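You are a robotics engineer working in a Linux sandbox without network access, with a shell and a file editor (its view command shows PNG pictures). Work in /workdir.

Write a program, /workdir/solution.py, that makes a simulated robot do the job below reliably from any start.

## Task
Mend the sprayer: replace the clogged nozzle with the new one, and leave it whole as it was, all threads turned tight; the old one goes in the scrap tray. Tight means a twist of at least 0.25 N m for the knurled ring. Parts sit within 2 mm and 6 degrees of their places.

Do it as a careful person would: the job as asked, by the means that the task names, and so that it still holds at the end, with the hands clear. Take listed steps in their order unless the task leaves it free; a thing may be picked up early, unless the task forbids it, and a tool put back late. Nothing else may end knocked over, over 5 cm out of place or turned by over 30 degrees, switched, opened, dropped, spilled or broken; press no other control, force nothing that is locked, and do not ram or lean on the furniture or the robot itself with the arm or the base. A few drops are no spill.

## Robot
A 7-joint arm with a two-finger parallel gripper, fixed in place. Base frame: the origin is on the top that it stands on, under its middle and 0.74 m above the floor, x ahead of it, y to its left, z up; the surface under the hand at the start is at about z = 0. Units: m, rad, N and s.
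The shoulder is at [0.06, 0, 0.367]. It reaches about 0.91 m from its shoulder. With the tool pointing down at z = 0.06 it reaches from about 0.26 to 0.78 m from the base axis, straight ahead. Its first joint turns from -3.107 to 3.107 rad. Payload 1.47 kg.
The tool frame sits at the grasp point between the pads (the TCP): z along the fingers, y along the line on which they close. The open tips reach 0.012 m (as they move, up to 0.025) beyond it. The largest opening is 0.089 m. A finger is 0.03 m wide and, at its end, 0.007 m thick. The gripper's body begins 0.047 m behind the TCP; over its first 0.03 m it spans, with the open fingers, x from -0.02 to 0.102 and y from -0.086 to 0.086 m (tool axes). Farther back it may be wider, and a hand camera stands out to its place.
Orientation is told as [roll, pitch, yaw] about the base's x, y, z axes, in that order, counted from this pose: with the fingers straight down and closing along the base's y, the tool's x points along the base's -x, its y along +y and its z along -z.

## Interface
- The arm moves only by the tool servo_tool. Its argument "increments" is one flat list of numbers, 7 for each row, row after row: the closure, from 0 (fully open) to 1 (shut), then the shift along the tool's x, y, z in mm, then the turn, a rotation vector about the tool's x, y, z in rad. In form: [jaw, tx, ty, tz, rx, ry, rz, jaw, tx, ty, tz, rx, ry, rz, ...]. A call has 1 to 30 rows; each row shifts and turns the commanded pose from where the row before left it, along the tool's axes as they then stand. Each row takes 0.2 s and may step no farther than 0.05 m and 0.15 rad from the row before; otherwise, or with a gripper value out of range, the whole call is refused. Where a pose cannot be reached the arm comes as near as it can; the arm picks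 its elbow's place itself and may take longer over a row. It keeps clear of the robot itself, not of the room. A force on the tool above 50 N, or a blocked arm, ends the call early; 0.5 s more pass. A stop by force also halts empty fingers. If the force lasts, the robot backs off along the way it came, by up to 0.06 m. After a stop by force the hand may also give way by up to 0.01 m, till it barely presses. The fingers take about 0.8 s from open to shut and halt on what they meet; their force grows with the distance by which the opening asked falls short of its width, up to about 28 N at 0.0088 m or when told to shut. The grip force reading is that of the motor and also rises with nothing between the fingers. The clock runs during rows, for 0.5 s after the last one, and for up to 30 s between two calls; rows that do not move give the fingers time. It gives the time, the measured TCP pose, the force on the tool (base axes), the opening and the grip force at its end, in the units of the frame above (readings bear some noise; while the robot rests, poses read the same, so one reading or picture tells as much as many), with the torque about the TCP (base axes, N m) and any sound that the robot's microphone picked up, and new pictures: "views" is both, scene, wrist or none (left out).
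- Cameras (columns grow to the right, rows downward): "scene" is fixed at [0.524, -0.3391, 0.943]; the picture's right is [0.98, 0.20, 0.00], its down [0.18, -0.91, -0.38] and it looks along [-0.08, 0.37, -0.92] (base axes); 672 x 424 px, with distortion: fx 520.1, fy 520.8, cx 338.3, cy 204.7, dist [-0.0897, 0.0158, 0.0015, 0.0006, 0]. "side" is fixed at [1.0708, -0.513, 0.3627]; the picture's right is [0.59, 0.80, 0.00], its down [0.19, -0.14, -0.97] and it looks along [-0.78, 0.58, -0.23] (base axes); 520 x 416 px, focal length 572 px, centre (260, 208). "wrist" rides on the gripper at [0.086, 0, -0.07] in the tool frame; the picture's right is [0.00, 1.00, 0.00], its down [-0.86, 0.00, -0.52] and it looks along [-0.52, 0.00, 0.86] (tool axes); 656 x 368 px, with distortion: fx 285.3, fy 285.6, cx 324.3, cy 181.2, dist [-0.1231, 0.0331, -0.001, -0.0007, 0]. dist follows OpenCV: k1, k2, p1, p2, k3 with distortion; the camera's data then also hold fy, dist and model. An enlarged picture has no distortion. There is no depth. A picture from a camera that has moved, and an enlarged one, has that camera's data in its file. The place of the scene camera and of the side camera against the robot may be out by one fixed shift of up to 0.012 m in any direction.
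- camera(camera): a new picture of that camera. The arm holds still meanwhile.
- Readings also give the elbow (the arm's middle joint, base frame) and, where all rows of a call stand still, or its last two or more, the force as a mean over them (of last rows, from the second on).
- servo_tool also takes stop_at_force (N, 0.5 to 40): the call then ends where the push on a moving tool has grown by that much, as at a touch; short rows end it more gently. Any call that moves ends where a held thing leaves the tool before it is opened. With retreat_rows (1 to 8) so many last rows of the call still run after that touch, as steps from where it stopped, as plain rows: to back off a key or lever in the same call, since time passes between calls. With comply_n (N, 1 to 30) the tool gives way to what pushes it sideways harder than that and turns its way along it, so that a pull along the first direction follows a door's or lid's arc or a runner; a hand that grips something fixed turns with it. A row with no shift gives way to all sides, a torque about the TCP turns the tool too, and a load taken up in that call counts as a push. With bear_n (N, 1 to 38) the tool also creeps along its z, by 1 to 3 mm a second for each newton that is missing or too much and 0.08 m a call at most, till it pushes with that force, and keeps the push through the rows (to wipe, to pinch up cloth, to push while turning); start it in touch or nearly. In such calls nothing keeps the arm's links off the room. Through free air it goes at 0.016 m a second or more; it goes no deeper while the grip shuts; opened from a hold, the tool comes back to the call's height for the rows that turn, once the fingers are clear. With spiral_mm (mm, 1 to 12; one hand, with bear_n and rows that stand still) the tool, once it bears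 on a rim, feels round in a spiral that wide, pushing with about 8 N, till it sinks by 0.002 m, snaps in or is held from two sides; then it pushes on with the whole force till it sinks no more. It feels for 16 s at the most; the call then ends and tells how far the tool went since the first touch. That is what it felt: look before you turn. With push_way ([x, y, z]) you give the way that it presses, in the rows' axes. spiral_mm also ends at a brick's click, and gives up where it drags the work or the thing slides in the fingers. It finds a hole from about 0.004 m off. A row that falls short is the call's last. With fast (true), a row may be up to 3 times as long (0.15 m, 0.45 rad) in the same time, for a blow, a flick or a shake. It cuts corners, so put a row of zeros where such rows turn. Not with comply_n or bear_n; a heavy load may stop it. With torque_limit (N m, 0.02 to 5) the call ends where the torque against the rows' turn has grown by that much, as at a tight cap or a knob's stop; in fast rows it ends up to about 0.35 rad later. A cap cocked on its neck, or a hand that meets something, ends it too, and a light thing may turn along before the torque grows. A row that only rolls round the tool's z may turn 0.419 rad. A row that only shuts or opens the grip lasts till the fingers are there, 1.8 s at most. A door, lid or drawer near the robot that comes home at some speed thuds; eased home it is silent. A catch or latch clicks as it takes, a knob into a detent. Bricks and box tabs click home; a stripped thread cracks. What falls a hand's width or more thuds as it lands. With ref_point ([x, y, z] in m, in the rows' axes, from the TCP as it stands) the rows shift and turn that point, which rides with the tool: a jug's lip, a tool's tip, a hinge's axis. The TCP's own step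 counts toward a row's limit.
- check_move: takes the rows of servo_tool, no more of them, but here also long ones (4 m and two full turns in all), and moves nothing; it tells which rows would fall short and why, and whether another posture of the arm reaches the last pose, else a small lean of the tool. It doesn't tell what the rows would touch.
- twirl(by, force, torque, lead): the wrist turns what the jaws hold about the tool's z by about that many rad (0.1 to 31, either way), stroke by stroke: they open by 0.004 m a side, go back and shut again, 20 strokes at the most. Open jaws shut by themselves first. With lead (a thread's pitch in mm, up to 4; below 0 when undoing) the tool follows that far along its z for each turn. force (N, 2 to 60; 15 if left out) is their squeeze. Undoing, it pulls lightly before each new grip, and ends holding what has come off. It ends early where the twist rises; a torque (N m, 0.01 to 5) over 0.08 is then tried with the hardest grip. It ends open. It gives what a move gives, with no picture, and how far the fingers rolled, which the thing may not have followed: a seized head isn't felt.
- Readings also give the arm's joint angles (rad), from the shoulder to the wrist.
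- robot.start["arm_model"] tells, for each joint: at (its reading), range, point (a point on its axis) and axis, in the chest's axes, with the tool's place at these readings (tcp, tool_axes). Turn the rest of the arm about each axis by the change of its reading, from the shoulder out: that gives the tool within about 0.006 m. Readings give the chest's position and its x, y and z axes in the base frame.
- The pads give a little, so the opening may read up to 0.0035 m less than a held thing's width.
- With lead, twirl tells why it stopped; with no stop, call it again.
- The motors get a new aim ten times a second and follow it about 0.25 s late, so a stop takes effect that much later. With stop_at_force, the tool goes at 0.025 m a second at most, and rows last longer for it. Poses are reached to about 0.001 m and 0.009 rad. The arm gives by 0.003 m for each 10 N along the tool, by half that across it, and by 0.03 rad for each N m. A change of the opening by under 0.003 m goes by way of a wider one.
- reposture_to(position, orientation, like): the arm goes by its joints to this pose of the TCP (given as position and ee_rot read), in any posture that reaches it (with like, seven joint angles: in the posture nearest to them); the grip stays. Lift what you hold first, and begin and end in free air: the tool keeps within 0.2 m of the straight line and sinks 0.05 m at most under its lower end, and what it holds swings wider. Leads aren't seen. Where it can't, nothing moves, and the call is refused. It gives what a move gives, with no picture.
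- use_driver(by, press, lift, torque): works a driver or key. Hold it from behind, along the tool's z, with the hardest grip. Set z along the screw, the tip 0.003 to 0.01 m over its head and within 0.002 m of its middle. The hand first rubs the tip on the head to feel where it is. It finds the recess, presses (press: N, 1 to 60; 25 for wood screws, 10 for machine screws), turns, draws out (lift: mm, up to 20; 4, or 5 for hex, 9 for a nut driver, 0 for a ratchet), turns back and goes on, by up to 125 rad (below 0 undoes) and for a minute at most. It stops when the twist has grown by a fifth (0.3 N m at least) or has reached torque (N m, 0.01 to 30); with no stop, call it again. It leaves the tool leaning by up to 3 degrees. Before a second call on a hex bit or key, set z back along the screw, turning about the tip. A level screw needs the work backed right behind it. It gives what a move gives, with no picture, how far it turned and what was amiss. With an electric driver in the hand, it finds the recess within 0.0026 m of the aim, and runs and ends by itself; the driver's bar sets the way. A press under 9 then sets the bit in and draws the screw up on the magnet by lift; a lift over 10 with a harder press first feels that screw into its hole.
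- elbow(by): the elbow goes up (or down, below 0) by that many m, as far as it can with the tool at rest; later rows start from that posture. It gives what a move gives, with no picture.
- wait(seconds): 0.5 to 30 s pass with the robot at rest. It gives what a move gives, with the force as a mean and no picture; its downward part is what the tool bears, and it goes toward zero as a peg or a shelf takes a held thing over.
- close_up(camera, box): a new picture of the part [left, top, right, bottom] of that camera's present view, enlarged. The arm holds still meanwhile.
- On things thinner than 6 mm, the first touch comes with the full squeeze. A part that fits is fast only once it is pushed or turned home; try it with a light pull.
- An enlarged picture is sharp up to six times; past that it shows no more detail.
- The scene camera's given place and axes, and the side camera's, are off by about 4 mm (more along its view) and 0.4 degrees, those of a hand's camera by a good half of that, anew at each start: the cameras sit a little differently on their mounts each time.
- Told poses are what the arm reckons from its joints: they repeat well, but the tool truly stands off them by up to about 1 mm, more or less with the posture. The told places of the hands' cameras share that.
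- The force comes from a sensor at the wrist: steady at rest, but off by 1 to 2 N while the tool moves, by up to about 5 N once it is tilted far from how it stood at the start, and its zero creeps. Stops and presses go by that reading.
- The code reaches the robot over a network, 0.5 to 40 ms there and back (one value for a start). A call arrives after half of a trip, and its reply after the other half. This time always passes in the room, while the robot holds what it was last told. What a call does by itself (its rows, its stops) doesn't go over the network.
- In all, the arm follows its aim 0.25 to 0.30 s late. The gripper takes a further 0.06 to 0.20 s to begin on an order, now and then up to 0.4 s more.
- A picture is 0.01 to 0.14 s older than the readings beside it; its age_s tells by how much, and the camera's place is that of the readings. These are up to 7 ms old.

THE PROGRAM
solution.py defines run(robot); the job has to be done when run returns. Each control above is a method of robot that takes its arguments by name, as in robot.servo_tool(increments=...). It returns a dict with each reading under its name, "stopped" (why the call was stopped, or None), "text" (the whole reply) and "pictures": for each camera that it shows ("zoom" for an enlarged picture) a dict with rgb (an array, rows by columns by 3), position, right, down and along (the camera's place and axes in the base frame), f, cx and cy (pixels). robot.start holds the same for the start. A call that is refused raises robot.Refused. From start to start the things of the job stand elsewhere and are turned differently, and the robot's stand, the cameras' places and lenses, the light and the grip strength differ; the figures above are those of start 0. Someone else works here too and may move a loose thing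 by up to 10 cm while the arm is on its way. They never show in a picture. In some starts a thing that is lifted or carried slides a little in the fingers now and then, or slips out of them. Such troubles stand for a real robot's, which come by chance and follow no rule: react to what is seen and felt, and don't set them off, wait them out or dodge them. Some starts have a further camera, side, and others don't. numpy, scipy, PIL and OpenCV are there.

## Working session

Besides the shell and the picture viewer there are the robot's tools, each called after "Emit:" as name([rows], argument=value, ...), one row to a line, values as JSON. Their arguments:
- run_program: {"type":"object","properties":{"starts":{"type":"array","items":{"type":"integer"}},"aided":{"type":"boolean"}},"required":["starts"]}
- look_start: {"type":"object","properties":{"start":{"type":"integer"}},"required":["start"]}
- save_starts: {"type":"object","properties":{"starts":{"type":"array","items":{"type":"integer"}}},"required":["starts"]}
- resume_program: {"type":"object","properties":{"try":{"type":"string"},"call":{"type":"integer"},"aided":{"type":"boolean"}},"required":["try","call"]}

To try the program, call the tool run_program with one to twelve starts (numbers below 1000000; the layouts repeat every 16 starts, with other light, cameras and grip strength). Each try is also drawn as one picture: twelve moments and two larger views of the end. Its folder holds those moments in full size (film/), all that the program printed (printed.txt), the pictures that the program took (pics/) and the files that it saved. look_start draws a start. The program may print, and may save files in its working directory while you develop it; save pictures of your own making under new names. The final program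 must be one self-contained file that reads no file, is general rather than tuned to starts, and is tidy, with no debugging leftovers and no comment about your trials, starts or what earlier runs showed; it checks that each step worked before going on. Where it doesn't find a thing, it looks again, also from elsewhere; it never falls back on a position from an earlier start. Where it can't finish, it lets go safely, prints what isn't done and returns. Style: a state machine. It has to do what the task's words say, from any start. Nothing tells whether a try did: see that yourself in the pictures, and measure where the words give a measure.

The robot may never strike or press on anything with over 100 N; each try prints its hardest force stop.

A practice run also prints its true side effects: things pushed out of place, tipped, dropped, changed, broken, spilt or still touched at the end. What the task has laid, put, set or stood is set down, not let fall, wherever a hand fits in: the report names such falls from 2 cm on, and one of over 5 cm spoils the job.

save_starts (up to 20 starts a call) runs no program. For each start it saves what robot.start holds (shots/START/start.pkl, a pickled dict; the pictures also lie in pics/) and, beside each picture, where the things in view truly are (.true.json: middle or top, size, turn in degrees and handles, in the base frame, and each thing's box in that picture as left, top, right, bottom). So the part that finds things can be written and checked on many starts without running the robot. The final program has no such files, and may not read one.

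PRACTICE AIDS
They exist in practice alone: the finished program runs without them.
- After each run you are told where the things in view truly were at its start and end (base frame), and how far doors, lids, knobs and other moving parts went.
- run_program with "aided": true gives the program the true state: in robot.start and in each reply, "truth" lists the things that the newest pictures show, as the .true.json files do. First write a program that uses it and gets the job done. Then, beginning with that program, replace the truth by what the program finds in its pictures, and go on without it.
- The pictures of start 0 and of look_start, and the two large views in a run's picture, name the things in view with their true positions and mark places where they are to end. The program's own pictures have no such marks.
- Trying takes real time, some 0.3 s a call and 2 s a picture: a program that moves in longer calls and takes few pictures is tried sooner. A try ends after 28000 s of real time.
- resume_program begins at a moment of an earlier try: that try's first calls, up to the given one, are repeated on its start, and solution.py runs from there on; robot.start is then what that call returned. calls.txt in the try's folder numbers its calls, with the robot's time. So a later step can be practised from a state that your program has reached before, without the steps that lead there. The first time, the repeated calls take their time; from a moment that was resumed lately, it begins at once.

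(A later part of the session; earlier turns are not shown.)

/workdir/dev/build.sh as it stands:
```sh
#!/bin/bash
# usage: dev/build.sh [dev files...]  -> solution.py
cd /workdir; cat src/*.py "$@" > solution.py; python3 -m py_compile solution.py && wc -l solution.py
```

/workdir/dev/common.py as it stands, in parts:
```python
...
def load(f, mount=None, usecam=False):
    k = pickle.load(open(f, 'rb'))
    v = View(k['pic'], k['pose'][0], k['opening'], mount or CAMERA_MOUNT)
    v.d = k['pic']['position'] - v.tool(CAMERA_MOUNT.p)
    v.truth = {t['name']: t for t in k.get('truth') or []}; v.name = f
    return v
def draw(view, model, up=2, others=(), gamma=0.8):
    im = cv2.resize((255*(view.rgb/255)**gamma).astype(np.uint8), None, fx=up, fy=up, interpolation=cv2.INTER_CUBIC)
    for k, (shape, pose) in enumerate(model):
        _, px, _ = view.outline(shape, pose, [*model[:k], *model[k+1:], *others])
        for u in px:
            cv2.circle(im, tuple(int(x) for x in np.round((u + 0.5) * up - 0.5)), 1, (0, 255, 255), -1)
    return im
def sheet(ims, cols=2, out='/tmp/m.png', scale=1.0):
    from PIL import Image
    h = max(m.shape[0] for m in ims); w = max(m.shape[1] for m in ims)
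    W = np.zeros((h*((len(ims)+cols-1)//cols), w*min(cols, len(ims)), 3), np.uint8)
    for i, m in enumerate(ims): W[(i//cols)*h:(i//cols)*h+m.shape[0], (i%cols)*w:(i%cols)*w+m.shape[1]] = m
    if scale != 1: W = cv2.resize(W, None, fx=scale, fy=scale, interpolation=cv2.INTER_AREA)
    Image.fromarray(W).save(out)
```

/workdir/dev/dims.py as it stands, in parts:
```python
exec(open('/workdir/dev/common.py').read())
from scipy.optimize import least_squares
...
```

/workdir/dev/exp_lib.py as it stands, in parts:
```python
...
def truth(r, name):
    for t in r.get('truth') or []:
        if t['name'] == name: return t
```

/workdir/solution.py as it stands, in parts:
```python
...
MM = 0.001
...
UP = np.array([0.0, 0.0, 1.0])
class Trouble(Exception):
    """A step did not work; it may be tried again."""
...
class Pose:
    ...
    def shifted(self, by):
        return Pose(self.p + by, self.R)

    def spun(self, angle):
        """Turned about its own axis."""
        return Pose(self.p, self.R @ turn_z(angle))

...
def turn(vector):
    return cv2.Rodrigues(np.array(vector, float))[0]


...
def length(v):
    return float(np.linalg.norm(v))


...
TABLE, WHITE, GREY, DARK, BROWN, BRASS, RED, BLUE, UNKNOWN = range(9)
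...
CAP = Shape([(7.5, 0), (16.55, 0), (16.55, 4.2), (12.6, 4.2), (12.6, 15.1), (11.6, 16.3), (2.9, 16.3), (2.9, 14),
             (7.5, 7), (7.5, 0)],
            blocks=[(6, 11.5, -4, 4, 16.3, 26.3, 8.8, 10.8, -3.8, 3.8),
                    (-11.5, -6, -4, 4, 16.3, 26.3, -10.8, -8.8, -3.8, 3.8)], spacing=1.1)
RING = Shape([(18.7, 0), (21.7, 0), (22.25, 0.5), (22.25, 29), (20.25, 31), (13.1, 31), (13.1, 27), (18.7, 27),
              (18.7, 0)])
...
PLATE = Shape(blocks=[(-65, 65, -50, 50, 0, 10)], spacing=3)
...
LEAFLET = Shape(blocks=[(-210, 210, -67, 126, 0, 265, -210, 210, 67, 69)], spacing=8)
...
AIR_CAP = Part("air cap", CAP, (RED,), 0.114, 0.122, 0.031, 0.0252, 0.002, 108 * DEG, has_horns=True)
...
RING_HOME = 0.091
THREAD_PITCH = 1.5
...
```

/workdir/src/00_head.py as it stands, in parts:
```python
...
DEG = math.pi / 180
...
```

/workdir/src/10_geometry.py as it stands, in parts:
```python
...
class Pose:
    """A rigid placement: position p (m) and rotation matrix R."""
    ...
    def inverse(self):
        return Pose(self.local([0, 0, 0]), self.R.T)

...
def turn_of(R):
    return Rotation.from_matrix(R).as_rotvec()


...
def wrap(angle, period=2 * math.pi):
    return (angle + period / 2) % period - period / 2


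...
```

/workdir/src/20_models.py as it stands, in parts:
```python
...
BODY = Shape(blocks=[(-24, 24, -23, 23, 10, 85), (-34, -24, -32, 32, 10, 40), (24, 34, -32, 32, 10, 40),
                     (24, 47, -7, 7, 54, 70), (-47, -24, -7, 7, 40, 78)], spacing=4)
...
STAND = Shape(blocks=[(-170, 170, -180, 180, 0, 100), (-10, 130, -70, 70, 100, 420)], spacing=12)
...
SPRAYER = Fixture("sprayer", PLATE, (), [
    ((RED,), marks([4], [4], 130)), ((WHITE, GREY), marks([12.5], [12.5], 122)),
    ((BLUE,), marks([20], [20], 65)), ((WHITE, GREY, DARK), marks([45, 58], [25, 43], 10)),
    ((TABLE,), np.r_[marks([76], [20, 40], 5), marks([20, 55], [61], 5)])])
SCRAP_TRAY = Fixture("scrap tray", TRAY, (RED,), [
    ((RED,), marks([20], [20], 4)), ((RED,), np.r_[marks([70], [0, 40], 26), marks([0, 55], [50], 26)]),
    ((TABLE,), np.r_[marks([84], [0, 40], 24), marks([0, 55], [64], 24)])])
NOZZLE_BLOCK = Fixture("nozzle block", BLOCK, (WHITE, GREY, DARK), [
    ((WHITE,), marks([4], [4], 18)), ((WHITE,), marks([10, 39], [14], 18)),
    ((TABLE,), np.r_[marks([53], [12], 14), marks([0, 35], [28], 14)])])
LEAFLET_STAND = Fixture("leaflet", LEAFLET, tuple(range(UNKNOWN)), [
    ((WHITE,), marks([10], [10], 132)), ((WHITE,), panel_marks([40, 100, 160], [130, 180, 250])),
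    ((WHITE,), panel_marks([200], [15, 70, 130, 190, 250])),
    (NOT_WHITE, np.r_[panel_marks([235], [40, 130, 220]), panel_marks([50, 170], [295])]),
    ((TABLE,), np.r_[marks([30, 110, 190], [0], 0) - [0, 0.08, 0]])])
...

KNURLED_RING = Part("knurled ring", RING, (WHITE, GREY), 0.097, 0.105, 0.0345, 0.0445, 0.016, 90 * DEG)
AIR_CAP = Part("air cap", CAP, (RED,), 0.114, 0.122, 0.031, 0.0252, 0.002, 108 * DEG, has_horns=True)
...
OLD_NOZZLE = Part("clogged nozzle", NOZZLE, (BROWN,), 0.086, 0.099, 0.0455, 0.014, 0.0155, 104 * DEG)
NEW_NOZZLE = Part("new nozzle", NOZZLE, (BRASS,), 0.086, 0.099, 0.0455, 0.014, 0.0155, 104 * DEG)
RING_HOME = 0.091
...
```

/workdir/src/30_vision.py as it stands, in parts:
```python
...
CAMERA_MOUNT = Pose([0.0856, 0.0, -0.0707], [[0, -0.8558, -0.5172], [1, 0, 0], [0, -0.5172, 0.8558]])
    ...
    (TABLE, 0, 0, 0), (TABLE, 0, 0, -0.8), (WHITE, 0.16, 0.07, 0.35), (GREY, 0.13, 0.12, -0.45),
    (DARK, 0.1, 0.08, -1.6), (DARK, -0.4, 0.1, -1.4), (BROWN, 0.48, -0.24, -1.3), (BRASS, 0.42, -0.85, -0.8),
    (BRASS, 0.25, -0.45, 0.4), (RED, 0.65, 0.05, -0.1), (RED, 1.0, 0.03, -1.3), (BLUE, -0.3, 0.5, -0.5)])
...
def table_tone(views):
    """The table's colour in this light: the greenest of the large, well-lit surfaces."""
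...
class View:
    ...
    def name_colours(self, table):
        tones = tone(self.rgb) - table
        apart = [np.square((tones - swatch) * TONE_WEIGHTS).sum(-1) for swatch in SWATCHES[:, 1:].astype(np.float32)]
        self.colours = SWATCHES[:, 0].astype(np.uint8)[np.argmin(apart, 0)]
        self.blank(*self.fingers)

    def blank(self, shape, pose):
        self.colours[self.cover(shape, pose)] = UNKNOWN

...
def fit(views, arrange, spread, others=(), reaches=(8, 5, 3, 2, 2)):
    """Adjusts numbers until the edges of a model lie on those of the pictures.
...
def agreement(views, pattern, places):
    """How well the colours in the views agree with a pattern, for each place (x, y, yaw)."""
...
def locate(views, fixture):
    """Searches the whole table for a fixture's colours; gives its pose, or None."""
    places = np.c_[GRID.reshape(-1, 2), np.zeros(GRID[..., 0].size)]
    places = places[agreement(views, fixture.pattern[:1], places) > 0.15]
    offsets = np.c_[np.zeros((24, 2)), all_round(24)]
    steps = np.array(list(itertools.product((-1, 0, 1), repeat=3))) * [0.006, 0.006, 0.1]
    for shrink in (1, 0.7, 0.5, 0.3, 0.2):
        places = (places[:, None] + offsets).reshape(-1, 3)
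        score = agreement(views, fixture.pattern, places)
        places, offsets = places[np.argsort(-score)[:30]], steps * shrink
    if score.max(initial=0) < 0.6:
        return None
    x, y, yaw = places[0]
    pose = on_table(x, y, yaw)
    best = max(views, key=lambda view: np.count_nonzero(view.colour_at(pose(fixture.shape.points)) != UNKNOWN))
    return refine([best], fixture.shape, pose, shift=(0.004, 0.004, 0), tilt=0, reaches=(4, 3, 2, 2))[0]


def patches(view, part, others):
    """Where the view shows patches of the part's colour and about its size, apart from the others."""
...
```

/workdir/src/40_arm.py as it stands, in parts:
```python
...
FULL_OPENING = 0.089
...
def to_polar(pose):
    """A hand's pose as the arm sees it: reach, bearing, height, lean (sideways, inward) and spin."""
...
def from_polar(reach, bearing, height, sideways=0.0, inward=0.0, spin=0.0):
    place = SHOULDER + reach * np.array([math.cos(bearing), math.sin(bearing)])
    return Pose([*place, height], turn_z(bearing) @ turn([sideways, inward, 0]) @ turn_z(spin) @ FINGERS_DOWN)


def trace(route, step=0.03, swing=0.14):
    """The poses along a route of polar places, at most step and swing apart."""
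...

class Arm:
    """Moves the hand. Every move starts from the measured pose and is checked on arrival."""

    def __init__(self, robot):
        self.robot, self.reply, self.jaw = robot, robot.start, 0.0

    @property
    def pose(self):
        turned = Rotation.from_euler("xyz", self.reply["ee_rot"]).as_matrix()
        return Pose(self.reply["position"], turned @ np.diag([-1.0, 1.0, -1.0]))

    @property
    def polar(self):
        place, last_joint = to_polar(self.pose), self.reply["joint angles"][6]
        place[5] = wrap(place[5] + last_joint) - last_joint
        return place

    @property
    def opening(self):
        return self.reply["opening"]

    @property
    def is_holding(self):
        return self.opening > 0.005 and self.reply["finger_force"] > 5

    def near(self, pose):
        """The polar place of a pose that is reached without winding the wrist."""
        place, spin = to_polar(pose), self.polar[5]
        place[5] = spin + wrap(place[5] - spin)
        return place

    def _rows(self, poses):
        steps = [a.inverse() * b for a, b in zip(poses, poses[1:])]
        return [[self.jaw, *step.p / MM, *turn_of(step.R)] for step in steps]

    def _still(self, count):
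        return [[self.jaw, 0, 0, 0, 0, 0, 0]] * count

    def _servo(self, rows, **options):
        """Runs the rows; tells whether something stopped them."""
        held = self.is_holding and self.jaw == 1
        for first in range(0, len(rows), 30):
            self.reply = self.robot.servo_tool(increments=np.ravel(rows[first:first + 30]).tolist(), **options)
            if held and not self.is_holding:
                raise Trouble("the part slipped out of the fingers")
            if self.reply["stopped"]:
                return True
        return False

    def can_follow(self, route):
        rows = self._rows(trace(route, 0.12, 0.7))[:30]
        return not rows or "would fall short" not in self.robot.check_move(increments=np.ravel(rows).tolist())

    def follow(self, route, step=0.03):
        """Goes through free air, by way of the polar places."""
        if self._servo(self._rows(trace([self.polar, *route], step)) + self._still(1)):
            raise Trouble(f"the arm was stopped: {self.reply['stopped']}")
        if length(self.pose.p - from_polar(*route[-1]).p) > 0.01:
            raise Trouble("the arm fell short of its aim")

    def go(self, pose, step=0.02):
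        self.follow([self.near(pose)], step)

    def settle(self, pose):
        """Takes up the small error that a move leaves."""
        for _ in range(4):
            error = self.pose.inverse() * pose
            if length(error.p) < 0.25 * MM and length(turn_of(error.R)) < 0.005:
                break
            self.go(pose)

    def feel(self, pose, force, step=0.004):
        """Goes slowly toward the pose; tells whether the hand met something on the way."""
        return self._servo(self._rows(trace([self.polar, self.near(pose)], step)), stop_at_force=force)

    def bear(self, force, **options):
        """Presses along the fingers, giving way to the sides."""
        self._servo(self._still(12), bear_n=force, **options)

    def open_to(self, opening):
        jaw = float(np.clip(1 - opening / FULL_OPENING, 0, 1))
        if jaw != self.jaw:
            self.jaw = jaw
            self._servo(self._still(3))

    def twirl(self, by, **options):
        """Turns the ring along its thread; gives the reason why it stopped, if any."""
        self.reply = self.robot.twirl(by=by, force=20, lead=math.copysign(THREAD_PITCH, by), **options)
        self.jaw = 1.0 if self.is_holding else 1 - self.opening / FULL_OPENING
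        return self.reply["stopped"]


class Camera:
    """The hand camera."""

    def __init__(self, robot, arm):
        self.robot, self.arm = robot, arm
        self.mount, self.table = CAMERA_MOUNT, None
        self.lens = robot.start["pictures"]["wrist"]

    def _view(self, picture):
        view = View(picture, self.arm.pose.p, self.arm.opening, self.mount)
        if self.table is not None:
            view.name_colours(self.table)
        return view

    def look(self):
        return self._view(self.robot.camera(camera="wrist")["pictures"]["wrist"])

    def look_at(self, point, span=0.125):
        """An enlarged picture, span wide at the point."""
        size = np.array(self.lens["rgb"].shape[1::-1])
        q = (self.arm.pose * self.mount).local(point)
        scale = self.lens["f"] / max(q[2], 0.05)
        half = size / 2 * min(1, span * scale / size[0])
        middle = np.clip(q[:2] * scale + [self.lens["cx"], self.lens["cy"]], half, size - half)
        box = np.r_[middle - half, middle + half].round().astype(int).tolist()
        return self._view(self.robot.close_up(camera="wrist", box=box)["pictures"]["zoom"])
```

```bash
cd /workdir && cat > dev/t_survey.py <<'E'
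exec(open('/workdir/dev/common.py').read())
import time
PAL = np.array([(60,140,60),(255,255,255),(130,130,130),(20,20,20),(110,60,20),(255,200,0),(255,0,0),(0,0,255),(255,0,255)], np.uint8)
ims = []
for d in sys.argv[1:]:
    vs = [load(f'{d}/v{i:03d}.pkl') for i in range(5)]; T = pickle.load(open(d + '/truth.pkl', 'rb'))
    t0 = time.time(); tb = table_tone(vs)
    for v in vs: v.name_colours(tb)
    raw = PAL[vs[2].colours]; model = []; out = []
    for fx, name in ((LEAFLET_STAND, 'leaflet'), (SPRAYER, 'knurled ring'), (SCRAP_TRAY, 'scrap tray'), (NOZZLE_BLOCK, 'nozzle block')):
        p = locate(vs, fx)
        if p is None: out.append(fx.name + ' NONE'); continue
        sc = agreement(vs, fx.pattern, np.array([[*p.p[:2], p.yaw]]))[0]
        model.append((fx.shape, p)); t = T[name]; c = np.array(t.get('centre', t.get('top')))
        if fx is LEAFLET_STAND:
            for v in vs: v.blank(fx.shape, p)
        out.append('%s %.2f %s %.1f' % (fx.name[:7], sc, ((p(fx.shape.middle) - c)[:2] * 1000).round(1), wrap(p.yaw / DEG - t['yaw'], 180)))
        if fx is SPRAYER: S = p
    c = [(np.round((p - T['new nozzle']['centre'])[:2] * 1000).tolist(), round(a, 2)) for v in vs for p, a in patches(v, NEW_NOZZLE, [(BODY, S)])]
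    print(d[-7:], tb, *out, '%.1fs' % (time.time() - t0), sep=' | '); print('     ', c)
    ims += [raw, draw(vs[2], model + [(STAND, Pose())], 1)]
sheet(ims[:12], 4, scale=0.7)
E
python3 dev/t_survey.py runs/011_start*; grep -h settled runs/011_start*/log.txt | tr '\n' ' '; tail -22 runs/011_start31/log.txt | cut -c1-170
```

```text
start17 | [-0.11 -0.19  4.78] | leaflet 0.88 [7.3 4.9] -0.1 | sprayer 0.80 [-2.1  2.8] 1.4 | scrap t 0.90 [-1.1  4.5] 1.2 | nozzle  0.93 [0.1 2.4] -1.0 | 1.1s
      [([-3.0, 1.0], np.float64(0.33)), ([-1.0, -3.0], np.float64(0.31)), ([-1.0, -9.0], np.float64(0.3)), ([-3.0, -13.0], np.float64(0.31))]
start18 | [-0.1  -0.2   4.88] | leaflet 0.85 [-0.3  5.7] 1.1 | sprayer 0.77 [-2.2  5.7] 0.1 | scrap t 0.83 [-4.9  1. ] -0.5 | nozzle  0.90 [-0.7  1. ] -1.1 | 1.0s
      [([4.0, 0.0], np.float64(0.42)), ([1.0, -0.0], np.float64(0.32)), ([-2.0, -0.0], np.float64(0.25)), ([-6.0, 1.0], np.float64(0.25)), ([-10.0, 1.0], np.float64(0.31))]
start21 | [-0.07 -0.22  4.66] | leaflet 0.89 [ 2.5 -3.1] -0.4 | sprayer 0.76 [-5.4  3. ] -0.4 | scrap t 0.87 [-1.7 -0.5] 1.0 | nozzle  0.93 [-1.9 -1.3] 0.0 | 1.0s
      [([-3.0, -2.0], np.float64(0.29)), ([-4.0, -0.0], np.float64(0.27)), ([-3.0, 1.0], np.float64(0.29)), ([-2.0, 3.0], np.float64(0.28)), ([-1.0, 3.0], np.float64(0.31))]
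start24 | [-0.1  -0.19  4.93] | leaflet 0.87 [-0.4 -4.6] 0.2 | sprayer 0.81 [-1.5  0.1] 0.1 | scrap t 0.86 [-1.1 -3.5] 0.1 | nozzle  0.95 [ 0.9 -3.4] -0.8 | 1.2s
      [([-3.0, -4.0], np.float64(0.23)), ([-1.0, -3.0], np.float64(0.28))]
start25 | [-0.1  -0.12  4.69] | leaflet 0.86 [9.9 4.4] 0.4 | sprayer 0.81 [-1.4  0.7] 2.2 | scrap t 0.83 [3.4 0.6] 0.2 | nozzle  0.94 [1.5 1. ] -0.6 | 1.0s
      [([-0.0, -0.0], np.float64(0.3)), ([-0.0, 1.0], np.float64(0.27)), ([-1.0, 1.0], np.float64(0.27))]
start27 | [-0.13 -0.15  5.04] | leaflet 0.84 [2.2 6.2] 0.4 | sprayer 0.81 [ 1.4 -0. ] -0.8 | scrap t 0.87 [-0.5  2.2] 0.2 | nozzle  0.89 [1.7 0.8] -0.1 | 1.0s
      [([4.0, 3.0], np.float64(0.31)), ([5.0, -1.0], np.float64(0.28)), ([3.0, -4.0], np.float64(0.27)), ([0.0, -7.0], np.float64(0.27))]
start29 | [-0.11 -0.13  4.72] | leaflet 0.88 [6.  9.5] 0.7 | sprayer 0.85 [0.2 4.5] -0.1 | scrap t 0.86 [2.8 3.8] -0.1 | nozzle  0.95 [2.4 3.8] -0.0 | 1.0s
      [([-0.0, 2.0], np.float64(0.24)), ([-1.0, 3.0], np.float64(0.24)), ([-4.0, 5.0], np.float64(0.21))]
start31 | [-0.14 -0.12  4.92] | leaflet 0.90 [ 7.2 11.3] -0.1 | sprayer 0.82 [0.1 3.1] 3.9 | scrap t 0.91 [3.7 3.2] -0.3 | nozzle  0.92 [1.  3.2] 0.4 | 1.0s
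      [([-0.0, 9.0], np.float64(0.13)), ([2.0, 4.0], np.float64(0.13)), ([2.0, -0.0], np.float64(0.24))]
settled [-0.   0.4 -0.1] settled [-0.  -0.1 -0.6] settled [ 0.6  0.  -0.7] settled [0.5 0.4 0.2] settled [ 0.1 -0.2 -0.5] settled [ 0.5  0.5 -0.3] settled [-0.6 -0.6  0. ] settled [-0.2 -0.1  0.2] settled [ 0.  -0.4 -0.3] settled [0. 1. 0.] settled [-0.1 -0.4  0. ] settled [-0.5 -0.7 -0.1] settled [-0.1 -0.3  0.7] settled [-0.6  0.1 -0.4] settled [-0.1  0.2  0.2] settled [0.2 0.  0.6] settled [ 0.5 -0.1 -0.7] settled [0.  0.3 0.1] settled [0.1 0.  0. ] settled [ 0.7 -0.2 -0.3] settled [ 0.  -0.3  0.4] settled [ 0.3 -0.8 -0.9] settled [0.7 0.4 0.2] settled [0.1 0.3 0.2]       #24 servo10  t34 p[0.2749, 0.075, 0.1996] r[-0.002, -0.002, 0.981] F[-0.1, -0.3, 0.0] T-0.01 op 0.0888/0.0 j7 2.03   
      #25 pic v011 
      #26 servo6  t36 p[0.2754, 0.0749, 0.1601] r[0.007, -0.002, 1.578] F[-0.1, -0.3, 0.2] T0.0 op 0.0888/0.0 j7 1.50   
      #27 pic v012 
      #28 servo15  t40 p[0.2747, 0.0746, 0.1998] r[0.0, 0.004, -2.808] F[-0.3, -0.2, -0.2] T0.0 op 0.0888/0.0 j7 -0.14   
      #29 servo2  t40 p[0.2752, 0.0757, 0.1992] r[0.0, 0.004, -2.81] F[0.0, -0.3, -0.2] T0.0 op 0.0888/0.1 j7 -0.13   
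      #30 servo2  t42 p[0.2748, 0.075, 0.2005] r[0.006, -0.004, -2.801] F[-0.2, -0.5, 0.2] T0.0 op 0.0888/0.1 j7 -0.13   
      #31 servo2  t42 p[0.2748, 0.0748, 0.2004] r[-0.007, -0.002, -2.81] F[0.0, -0.2, 0.1] T0.0 op 0.0888/0.1 j7 -0.14   
      #32 servo2  t43 p[0.2753, 0.0742, 0.1991] r[0.0, 0.003, -2.81] F[-0.4, -0.1, 0.1] T0.0 op 0.0888/0.0 j7 -0.14   
settled [ 0.3 -0.8 -0.9]
      #33 servo2  t44 p[0.2749, 0.076, 0.1803] r[0.0, 0.003, -2.801] F[-0.2, -0.4, -0.1] T0.0 op 0.0888/0.0 j7 -0.14   
      #34 servo2  t45 p[0.2751, 0.0744, 0.1803] r[0.005, -0.003, -2.801] F[0.0, -0.5, -0.3] T0.0 op 0.0888/0.0 j7 -0.14   
      #35 servo2  t46 p[0.2755, 0.0752, 0.1803] r[0.0, 0.004, -2.81] F[-0.1, -0.4, 0.1] T-0.01 op 0.0888/0.1 j7 -0.13   
      #36 servo2  t47 p[0.2741, 0.075, 0.1792] r[-0.007, -0.002, -2.81] F[0.0, -0.6, -0.2] T-0.01 op 0.0888/0.1 j7 -0.14   
      #37 servo2  t48 p[0.2757, 0.0754, 0.1802] r[0.005, -0.003, -2.799] F[0.0, -0.6, -0.1] T0.0 op 0.0888/0.0 j7 -0.13   
settled [0.7 0.4 0.2]
      #38 servo3  t49 p[0.2747, 0.0744, 0.2204] r[0.0, 0.002, -2.808] F[-0.2, -0.7, -0.1] T0.0 op 0.0888/0.1 j7 -0.13   
      #39 servo2  t50 p[0.275, 0.0753, 0.2203] r[0.0, 0.002, -2.808] F[-0.1, -0.5, -0.1] T0.0 op 0.0888/0.1 j7 -0.13   
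      #40 servo2  t51 p[0.2749, 0.0749, 0.2192] r[0.0, 0.002, -2.808] F[-0.2, -0.3, 0.0] T0.0 op 0.0888/0.1 j7 -0.13   
      #41 servo2  t52 p[0.2751, 0.0752, 0.2203] r[-0.007, -0.004, -2.799] F[-0.4, -0.4, -0.3] T-0.01 op 0.0888/0.1 j7 -0.14   
      #42 servo2  t53 p[0.2751, 0.0753, 0.2202] r[0.006, -0.005, -2.808] F[-0.2, -0.2, 0.0] T0.0 op 0.0888/0.2 j7 -0.13   
settled [0.1 0.3 0.2]
```

View /tmp/m.png

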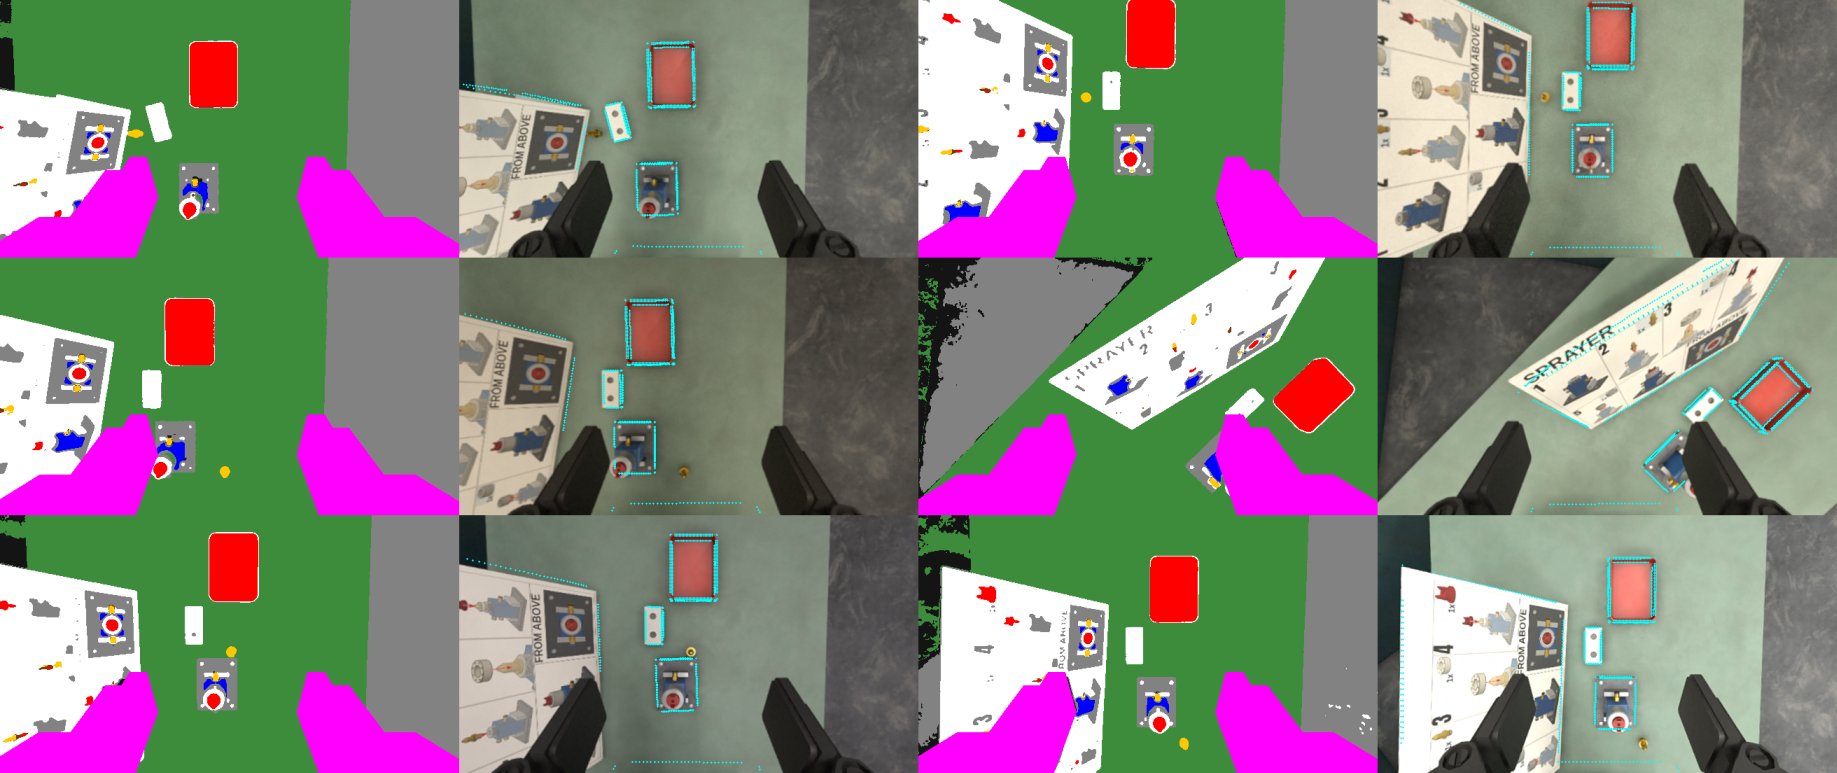

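```bash
cd /workdir && cat > dev/e8.py <<'E'
@logged
def run(robot):
    arm = Arm(robot); r = robot._r
    arm.follow([np.array([0.3, -0.3, 0.3, 0, 0, 0.3])])
    def seq(tag, row, n, **k):
        P0 = arm.pose; print(tag)
        for i in range(n):
            arm.reply = r.servo_tool(increments=row, **k); d = P0.inverse() * arm.pose
            print('  ', i, 'tool', (d.p * 1000).round(1), (turn_of(d.R) * 1000).round(0), 'base', arm.reply['position'], arm.reply['ee_rot'])
    seq('still', [0, 0, 0, 0, 0, 0, 0], 3)
    seq('x', [0, 0.2, 0, 0, 0, 0, 0], 14)
    seq('z', [0, 0, 0, 0.2, 0, 0, 0], 10)
    seq('ry', [0, 0, 0, 0, 0, 0.002, 0], 10)
    seq('x stop', [0, 0.2, 0, 0, 0, 0, 0], 8, stop_at_force=5)
E
dev/build.sh dev/rec.py dev/e8.py
```

```text
799 solution.py
```

Emit:
run_program(starts=[0], aided=true)

```text
start 0: the program ran to its end; ended at 38 s after 46 calls; force stops 0; side effects: none; picture: runs/012_start0/film.png
truly, at the start (base frame, m): new nozzle middle [0.487, -0.02, 0.021], turned -143.0 degrees; air cap middle [0.325, 0.025, 0.127], turned 0.0 degrees; knurled ring middle [0.325, 0.025, 0.106], turned 0.0 degrees; scrap tray top [0.605, -0.015, 0.004], turned 0.0 degrees
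truly, at the end (base frame, m): new nozzle middle [0.487, -0.02, 0.021], turned -143.0 degrees; air cap middle [0.325, 0.025, 0.127], turned 0.0 degrees; knurled ring middle [0.325, 0.025, 0.106], turned 0.0 degrees; scrap tray top [0.605, -0.015, 0.004], turned 0.0 degrees; nozzle block middle [0.47, 0.08, 0.009], turned 0.0 degrees; scrap tray middle [0.605, -0.015, 0.014], turned 0.0 degrees; leaflet middle [0.365, 0.285, 0.133], turned -6.0 degrees
```

```bash
cd /workdir && cat runs/012_start0/log.txt | cut -c1-120
```

```text
      #1 servo24  t5 p[0.3468, -0.089, 0.299] r[0.0, 0.0, -3.138] F[-0.7, 0.2, -0.2] T0.0 op 0.0888/0.0 j7 -0.25   
still
   0 tool [0.1 0.1 0. ] [0. 0. 0.] base [0.3469, -0.0891, 0.299] [0.0, 0.0, -3.138]
   1 tool [0.1 0.1 0. ] [0. 0. 0.] base [0.3469, -0.0891, 0.299] [0.0, 0.0, -3.138]
   2 tool [0.1 0.1 0. ] [0. 0. 0.] base [0.3469, -0.0891, 0.299] [0.0, 0.0, -3.138]
x
   0 tool [0. 0. 0.] [0. 0. 0.] base [0.3469, -0.0891, 0.299] [0.0, 0.0, -3.138]
   1 tool [0. 0. 0.] [0. 0. 0.] base [0.3469, -0.0891, 0.299] [0.0, 0.0, -3.138]
   2 tool [0. 0. 0.] [0. 0. 0.] base [0.3469, -0.0891, 0.299] [0.0, 0.0, -3.138]
   3 tool [ 0.8 -0.1  0.2] [0. 0. 0.] base [0.3477, -0.089, 0.2988] [0.0, 0.0, -3.138]
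   4 tool [ 0.9 -0.1  0.1] [0. 0. 0.] base [0.3478, -0.089, 0.2989] [0.0, 0.0, -3.138]
   5 tool [ 0.8 -0.1  0.1] [0. 0. 0.] base [0.3477, -0.089, 0.2989] [0.0, 0.0, -3.138]
   6 tool [ 0.8 -0.1  0.1] [0. 0. 0.] base [0.3477, -0.089, 0.2989] [0.0, 0.0, -3.138]
   7 tool [ 0.8 -0.1  0.1] [0. 0. 0.] base [0.3477, -0.089, 0.2989] [0.0, 0.0, -3.138]
   8 tool [ 0.8 -0.1  0.1] [0. 0. 0.] base [0.3477, -0.089, 0.2989] [0.0, 0.0, -3.138]
   9 tool [ 1.8 -0.3  0. ] [0. 0. 0.] base [0.3487, -0.0888, 0.299] [0.0, 0.0, -3.138]
   10 tool [ 1.7 -0.3  0. ] [0. 0. 0.] base [0.3486, -0.0888, 0.299] [0.0, 0.0, -3.138]
   11 tool [ 1.7 -0.3  0. ] [0. 0. 0.] base [0.3486, -0.0888, 0.299] [0.0, 0.0, -3.138]
   12 tool [ 1.7 -0.3  0. ] [0. 0. 0.] base [0.3486, -0.0888, 0.299] [0.0, 0.0, -3.138]
   13 tool [ 1.7 -0.3  0. ] [0. 0. 0.] base [0.3486, -0.0888, 0.299] [0.0, 0.0, -3.138]
z
   0 tool [0. 0. 0.] [0. 0. 0.] base [0.3486, -0.0888, 0.299] [0.0, 0.0, -3.138]
   1 tool [0. 0. 0.] [0. 0. 0.] base [0.3486, -0.0888, 0.299] [0.0, 0.0, -3.138]
   2 tool [0. 0. 0.] [0. 0. 0.] base [0.3486, -0.0888, 0.299] [0.0, 0.0, -3.138]
   3 tool [1.  0.  0.6] [0. 0. 0.] base [0.3496, -0.0888, 0.2984] [0.0, 0.0, -3.138]
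   4 tool [0.9 0.1 0.5] [0. 0. 0.] base [0.3495, -0.0889, 0.2985] [0.0, 0.0, -3.138]
   5 tool [0.9 0.  1.6] [0. 0. 0.] base [0.3495, -0.0888, 0.2974] [0.0, 0.0, -3.138]
   6 tool [0.8 0.  1.6] [0. 0. 0.] base [0.3494, -0.0888, 0.2974] [0.0, 0.0, -3.138]
   7 tool [0.8 0.  1.6] [0. 0. 0.] base [0.3494, -0.0888, 0.2974] [0.0, 0.0, -3.138]
   8 tool [0.8 0.  1.6] [0. 0. 0.] base [0.3494, -0.0888, 0.2974] [0.0, 0.0, -3.138]
   9 tool [0.8 0.  1.6] [0. 0. 0.] base [0.3494, -0.0888, 0.2974] [0.0, 0.0, -3.138]
ry
   0 tool [0. 0. 0.] [0. 0. 0.] base [0.3494, -0.0888, 0.2974] [0.0, 0.0, -3.138]
   1 tool [0. 0. 0.] [0. 0. 0.] base [0.3494, -0.0888, 0.2974] [0.0, 0.0, -3.138]
   2 tool [0. 0. 0.] [0. 0. 0.] base [0.3494, -0.0888, 0.2974] [0.0, 0.0, -3.138]
   3 tool [-0.1 -0.   0. ] [ 2.  9. -0.] base [0.3493, -0.0888, 0.2974] [-0.002, 0.009, -3.138]
   4 tool [-0.1 -0.   0. ] [ 2.  9. -0.] base [0.3493, -0.0888, 0.2974] [-0.002, 0.009, -3.138]
   5 tool [0. 0. 0.] [ 2.  9. -0.] base [0.3494, -0.0888, 0.2974] [-0.002, 0.009, -3.138]
   6 tool [0. 0. 0.] [ 2.  9. -0.] base [0.3494, -0.0888, 0.2974] [-0.002, 0.009, -3.138]
   7 tool [-0.2 -0.   0. ] [ 3. 18. -0.] base [0.3492, -0.0888, 0.2974] [-0.003, 0.018, -3.138]
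   8 tool [-0.2 -0.   0.1] [ 3. 18. -0.] base [0.3492, -0.0888, 0.2973] [-0.003, 0.018, -3.138]
   9 tool [-0.1 -0.   0.1] [ 3. 18. -0.] base [0.3493, -0.0888, 0.2973] [-0.003, 0.018, -3.138]
x stop
   0 tool [-0.1 -0.  -0. ] [0. 0. 0.] base [0.3492, -0.0888, 0.2973] [-0.003, 0.018, -3.138]
   1 tool [-0.1 -0.  -0. ] [0. 0. 0.] base [0.3492, -0.0888, 0.2973] [-0.003, 0.018, -3.138]
   2 tool [ 0.8 -0.3  0. ] [0. 0. 0.] base [0.3501, -0.0885, 0.2973] [-0.003, 0.018, -3.138]
   3 tool [ 0.7 -0.3  0. ] [0. 0. 0.] base [0.35, -0.0885, 0.2973] [-0.003, 0.018, -3.138]
   4 tool [ 0.7 -0.3  0. ] [0. 0. 0.] base [0.35, -0.0885, 0.2973] [-0.003, 0.018, -3.138]
   5 tool [ 0.7 -0.3  0. ] [0. 0. 0.] base [0.35, -0.0885, 0.2973] [-0.003, 0.018, -3.138]
   6 tool [ 0.7 -0.3  0. ] [0. 0. 0.] base [0.35, -0.0885, 0.2973] [-0.003, 0.018, -3.138]
   7 tool [ 1.9 -0.5  0.1] [0. 0. 0.] base [0.3512, -0.0883, 0.2972] [-0.003, 0.018, -3.138]
```

```bash
cd /workdir
python3 - <<'E'
s=open('/workdir/src/40_arm.py').read()
a=s.index('class Arm:'); b=s.index('class Camera:')
s=s[:a]+'''class Arm:
    """Moves the hand. The motors take aims in steps of 1 mm and half a degree, so the aim is kept apart
    from the measured pose, and is only corrected for what such steps cannot explain."""

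    POSE_STEP = np.array([0.6 * MM] * 3 + [0.005] * 3)

    def __init__(self, robot):
        self.robot, self.reply, self.jaw = robot, robot.start, 0.0
        self.aim = self.pose

    @property
    def pose(self):
        turned = Rotation.from_euler("xyz", self.reply["ee_rot"]).as_matrix()
        return Pose(self.reply["position"], turned @ np.diag([-1.0, 1.0, -1.0]))

    @property
    def polar(self):
        place, last_joint = to_polar(self.aim), self.reply["joint angles"][6]
        place[5] = wrap(place[5] + last_joint) - last_joint
        return place

    @property
    def opening(self):
        return self.reply["opening"]

    @property
    def is_holding(self):
        return self.opening > 0.005 and self.reply["finger_force"] > 5

    def near(self, pose):
        """The polar place of a pose that is reached without winding the wrist."""
        place, spin = to_polar(pose), self.polar[5]
        place[5] = spin + wrap(place[5] - spin)
        return place

    def _note(self, aim):
        off = aim.inverse() * self.pose
        off = np.r_[off.p, turn_of(off.R)]
        drift = np.where(abs(off) > 2 * self.POSE_STEP, off, off - 0.75 * off.clip(-self.POSE_STEP, self.POSE_STEP))
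        self.aim = aim * Pose(drift[:3], turn(drift[3:]))

    def _rows(self, poses):
        steps = [a.inverse() * b for a, b in zip(poses, poses[1:])]
        return [[self.jaw, *step.p / MM, *turn_of(step.R)] for step in steps]

    def _servo(self, poses, rests, **options):
        """Runs through the poses and rests for some rows; tells whether something stopped the hand."""
        held = self.is_holding and self.jaw == 1
        rows = self._rows(poses + poses[-1:] * rests)
        for first in range(0, len(rows), 30):
            self.reply = self.robot.servo_tool(increments=np.ravel(rows[first:first + 30]).tolist(), **options)
            if self.reply["stopped"] or (held and not self.is_holding):
                break
        self._note(poses[-1])
        if held and not self.is_holding:
            raise Trouble("the part slipped out of the fingers")
        return bool(self.reply["stopped"])

    def can_follow(self, route):
        rows = self._rows(trace([self.polar, *route], 0.12, 0.7))[:30]
        return not rows or "would fall short" not in self.robot.check_move(increments=np.ravel(rows).tolist())

    def follow(self, route, step=0.03):
        """Goes through free air, by way of the polar places."""
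        if self._servo(trace([self.polar, *route], step), 1):
            raise Trouble(f"the arm was stopped: {self.reply['stopped']}")
        if length(self.pose.p - from_polar(*route[-1]).p) > 0.01:
            raise Trouble("the arm fell short of its aim")

    def go(self, pose, step=0.02):
        self.follow([self.near(pose)], step)

    def settle(self, pose):
        """Goes to the pose as nearly as the motors allow."""
        for _ in range(4):
            self.go(pose)
            off = pose.inverse() * self.pose
            if length(off.p[:2]) < 0.6 * MM and abs(off.p[2]) < 0.8 * MM and length(turn_of(off.R)) < 0.008:
                break

    def feel(self, pose, force):
        """Goes slowly toward the pose; tells whether the hand met something on the way."""
        return self._servo(trace([self.polar, self.near(pose)], 0.004), 1, stop_at_force=force)

    def bear(self, force, **options):
        """Presses along the fingers for a while."""
        self._servo([self.aim], 12, bear_n=force, **options)

    def open_to(self, opening):
        jaw = float(np.clip(1 - opening / FULL_OPENING, 0, 1))
        if jaw != self.jaw:
            self.jaw = jaw
            self._servo([self.aim], 3)

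    def twirl(self, by, **options):
        """Turns the ring along its thread; gives the reason why it stopped, if any."""
        self.reply = self.robot.twirl(by=by, force=20, lead=math.copysign(THREAD_PITCH, by), **options)
        self.jaw = 1.0 if self.is_holding else 1 - self.opening / FULL_OPENING
        self._note(Pose(self.aim.p, self.pose.R))
        return self.reply["stopped"]


'''+s[b:]
open('/workdir/src/40_arm.py','w').write(s)
s=open('/workdir/src/30_vision.py').read()
s=s.replace("(DARK, -0.4, 0.1, -1.4)","(DARK, -0.12, 0.12, -1.4)")
s=s.replace("reaches=(4, 3, 2, 2))[0]","reaches=(8, 6, 4, 3, 2))[0]")
open('/workdir/src/30_vision.py','w').write(s)
E
cat > dev/t_cal.py <<'E'
exec(open('/workdir/dev/common.py').read())
import time
ims = []
def calibrate(views, guess):
    def model(n):
        mount = CAMERA_MOUNT * Pose(n[:3], turn(n[3:6]))
        for view in views: view.camera = view.tool * mount
        sprayer = guess.shifted([*n[6:8], 0]).spun(n[8])
        return [(RING, sprayer.shifted(RING_HOME * UP)), (CAP, sprayer.shifted([*n[9:11], AIR_CAP.seat]).spun(n[11])), (PLATE, sprayer)]
    spread = [0.003] * 3 + [0.005] * 3 + [0.004, 0.004, 0.05, 0.0005, 0.0005, 0.05]
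    n, support = fit(views, model, spread, [(BODY, guess)], (32, 24, 20, 16, 12, 8, 5, 3, 2, 2))
    return CAMERA_MOUNT * Pose(n[:3], turn(n[3:6])), model(n), support, n
for d in sys.argv[1:]:
    sv = [load(f'{d}/v{i:03d}.pkl') for i in range(5)]; T = pickle.load(open(d + '/truth.pkl', 'rb'))
    tb = table_tone(sv)
    for v in sv: v.name_colours(tb)
    L = locate(sv, LEAFLET_STAND)
    for v in sv: v.blank(LEAFLET, L)
    S = locate(sv, SPRAYER); t0 = time.time(); c = np.array(T['knurled ring']['centre'])
    for sel in ((5, 6, 7, 8, 9, 10, 11, 12), (5, 7, 8, 9, 10, 11)):
        vs = [load(f'{d}/v{i:03d}.pkl') for i in sel]
        mount, model, sup, n = calibrate(vs, S); P = model[2][1]
        print(d[-7:], 'guess', (S.p - c)[:2] * 1000, 'mount', n[:6] * 1000, 'err', (P.p - c)[:2] * 1000, 'yaw %.2f cap %.2f sup %.2f %.1fs' % (wrap(P.yaw / DEG - T['knurled ring']['yaw'], 180), n[11] / DEG, sup, time.time() - t0))
    out = []
    for v in sv: v.camera = v.tool * mount; v.name_colours(tb)
    for fx in (LEAFLET_STAND, SCRAP_TRAY, NOZZLE_BLOCK):
        p = locate(sv, fx); t = T[fx.name]; c = np.array(t.get('centre', t.get('top')))
        if fx is LEAFLET_STAND:
            for v in sv: v.blank(fx.shape, p)
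        out.append('%s %s %.1f' % (fx.name[:7], ((p(fx.shape.middle) - c)[:2] * 1000).round(1), wrap(p.yaw / DEG - t['yaw'], 180)))
    print('      ', *out)
E
python3 dev/t_cal.py runs/011_start*
```

```text
start17 guess [-2.2   3.32] mount [ 0.97 -0.41 -3.96 -1.37  0.14 -0.64] err [0.35 0.03] yaw 0.32 cap 0.20 sup 0.42 0.7s
start17 guess [-2.2   3.32] mount [ 0.81 -0.47 -3.88 -1.8   0.9   0.03] err [0.35 0.05] yaw 0.17 cap -0.07 sup 0.43 1.3s
       leaflet [8.2 4.4] -0.1 scrap t [3.1 0.8] 0.5 nozzle  [1.9 0.5] -0.6
start18 guess [-2.19  5.69] mount [ 1.19 -2.27 -5.7  -4.4   3.5   2.09] err [ 0.3  -0.07] yaw -0.03 cap -1.19 sup 0.59 0.7s
start18 guess [-2.19  5.69] mount [ 0.9  -2.06 -5.64 -3.25  4.73  2.71] err [ 0.25 -0.12] yaw 0.17 cap -0.88 sup 0.59 1.2s
       leaflet [ 8.9 -0.4] -0.6 scrap t [-3.4 -1.4] -0.8 nozzle  [5.5 0.8] -1.1
start21 guess [-5.46  3.06] mount [ 0.26 -4.01  1.2  -6.91  1.54  0.87] err [-0.14 -0.17] yaw 0.28 cap -0.16 sup 0.57 0.7s
start21 guess [-5.46  3.06] mount [ 0.18 -3.42  1.11 -3.77  2.3   1.26] err [-0.12 -0.17] yaw -0.90 cap 0.74 sup 0.53 1.1s
       leaflet [5.7 4.6] -0.4 scrap t [-0.6 -0.3] 1.2 nozzle  [-0.3 -1.1] -0.1
start24 guess [-1.58  0.09] mount [-0.83 -1.61  0.72 -6.96 -2.99 -2.29] err [-0.05  0.02] yaw -0.09 cap 0.36 sup 0.65 0.6s
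start24 guess [-1.58  0.09] mount [-0.91 -1.55  0.67 -6.64 -2.49 -1.63] err [-0.04  0.04] yaw 0.13 cap 0.10 sup 0.64 1.1s
       leaflet [-1.9 -3. ] 0.7 scrap t [-1.  -0.6] 0.0 nozzle  [ 1.5 -1. ] 0.2
start25 guess [-1.36  1.02] mount [ 0.96 -0.32  4.68 -4.94  2.85  1.18] err [-0.18 -0.36] yaw 0.32 cap -0.84 sup 0.46 0.7s
start25 guess [-1.36  1.02] mount [ 0.84 -0.12  4.62 -3.7   3.49  1.24] err [-0.21 -0.41] yaw 0.39 cap -0.46 sup 0.43 1.2s
       leaflet [4.  1.1] 0.5 scrap t [ 0.8 -0.9] 0.3 nozzle  [ 0.3 -1.4] -0.1
start27 guess [ 1.31 -0.03] mount [-1.92 -0.29 -6.03 -5.    2.02  2.12] err [ 0.25 -0.51] yaw -0.10 cap -0.18 sup 0.47 0.7s
start27 guess [ 1.31 -0.03] mount [-1.74 -0.11 -6.03 -4.13  1.21  1.52] err [ 0.27 -0.58] yaw 0.56 cap -0.63 sup 0.43 1.2s
       leaflet [8.1 2.3] 1.6 scrap t [-0.4 -1.6] -0.2 nozzle  [ 0.9 -0.7] -0.3
start29 guess [0.26 4.15] mount [ 0.71 -1.   -0.02 -3.    3.52  2.05] err [ 0.15 -0.04] yaw 0.02 cap -0.50 sup 0.59 0.7s
start29 guess [0.26 4.15] mount [ 0.47 -0.92 -0.08 -2.56  4.75  2.49] err [ 0.12 -0.04] yaw 0.29 cap -0.58 sup 0.62 1.2s
       leaflet [6.5 2.1] 0.3 scrap t [2.3 0.1] -0.3 nozzle  [1.4 0.8] -0.1
start31 guess [-1.02  3.67] mount [ 0.96 -0.23  0.09 -5.17  2.81  1.28] err [0.24 0.02] yaw -0.53 cap 0.50 sup 0.68 0.7s
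start31 guess [-1.02  3.67] mount [ 0.82 -0.27  0.03 -5.43  3.36  1.86] err [0.24 0.01] yaw -0.58 cap 0.33 sup 0.66 1.2s
       leaflet [12.7 10.7] 1.1 scrap t [-0.3 -0.2] -0.5 nozzle  [ 0.6 -0.2] -0.0
```

```bash
cd /workdir && cat > /tmp/t.py <<'E'
import sys
src=open('/workdir/dev/t_cal.py').read()
src=src.replace("    out = []\n","    ims += [draw(vs[i], model, 1, [(BODY, P)]) for i in (0, 1, 3)]; continue\n    out = []\n")
exec(src); sheet(ims,3)
E
python3 /tmp/t.py runs/011_start27 runs/011_start25 runs/011_start17 >/dev/null
```

```text
(no output)
```

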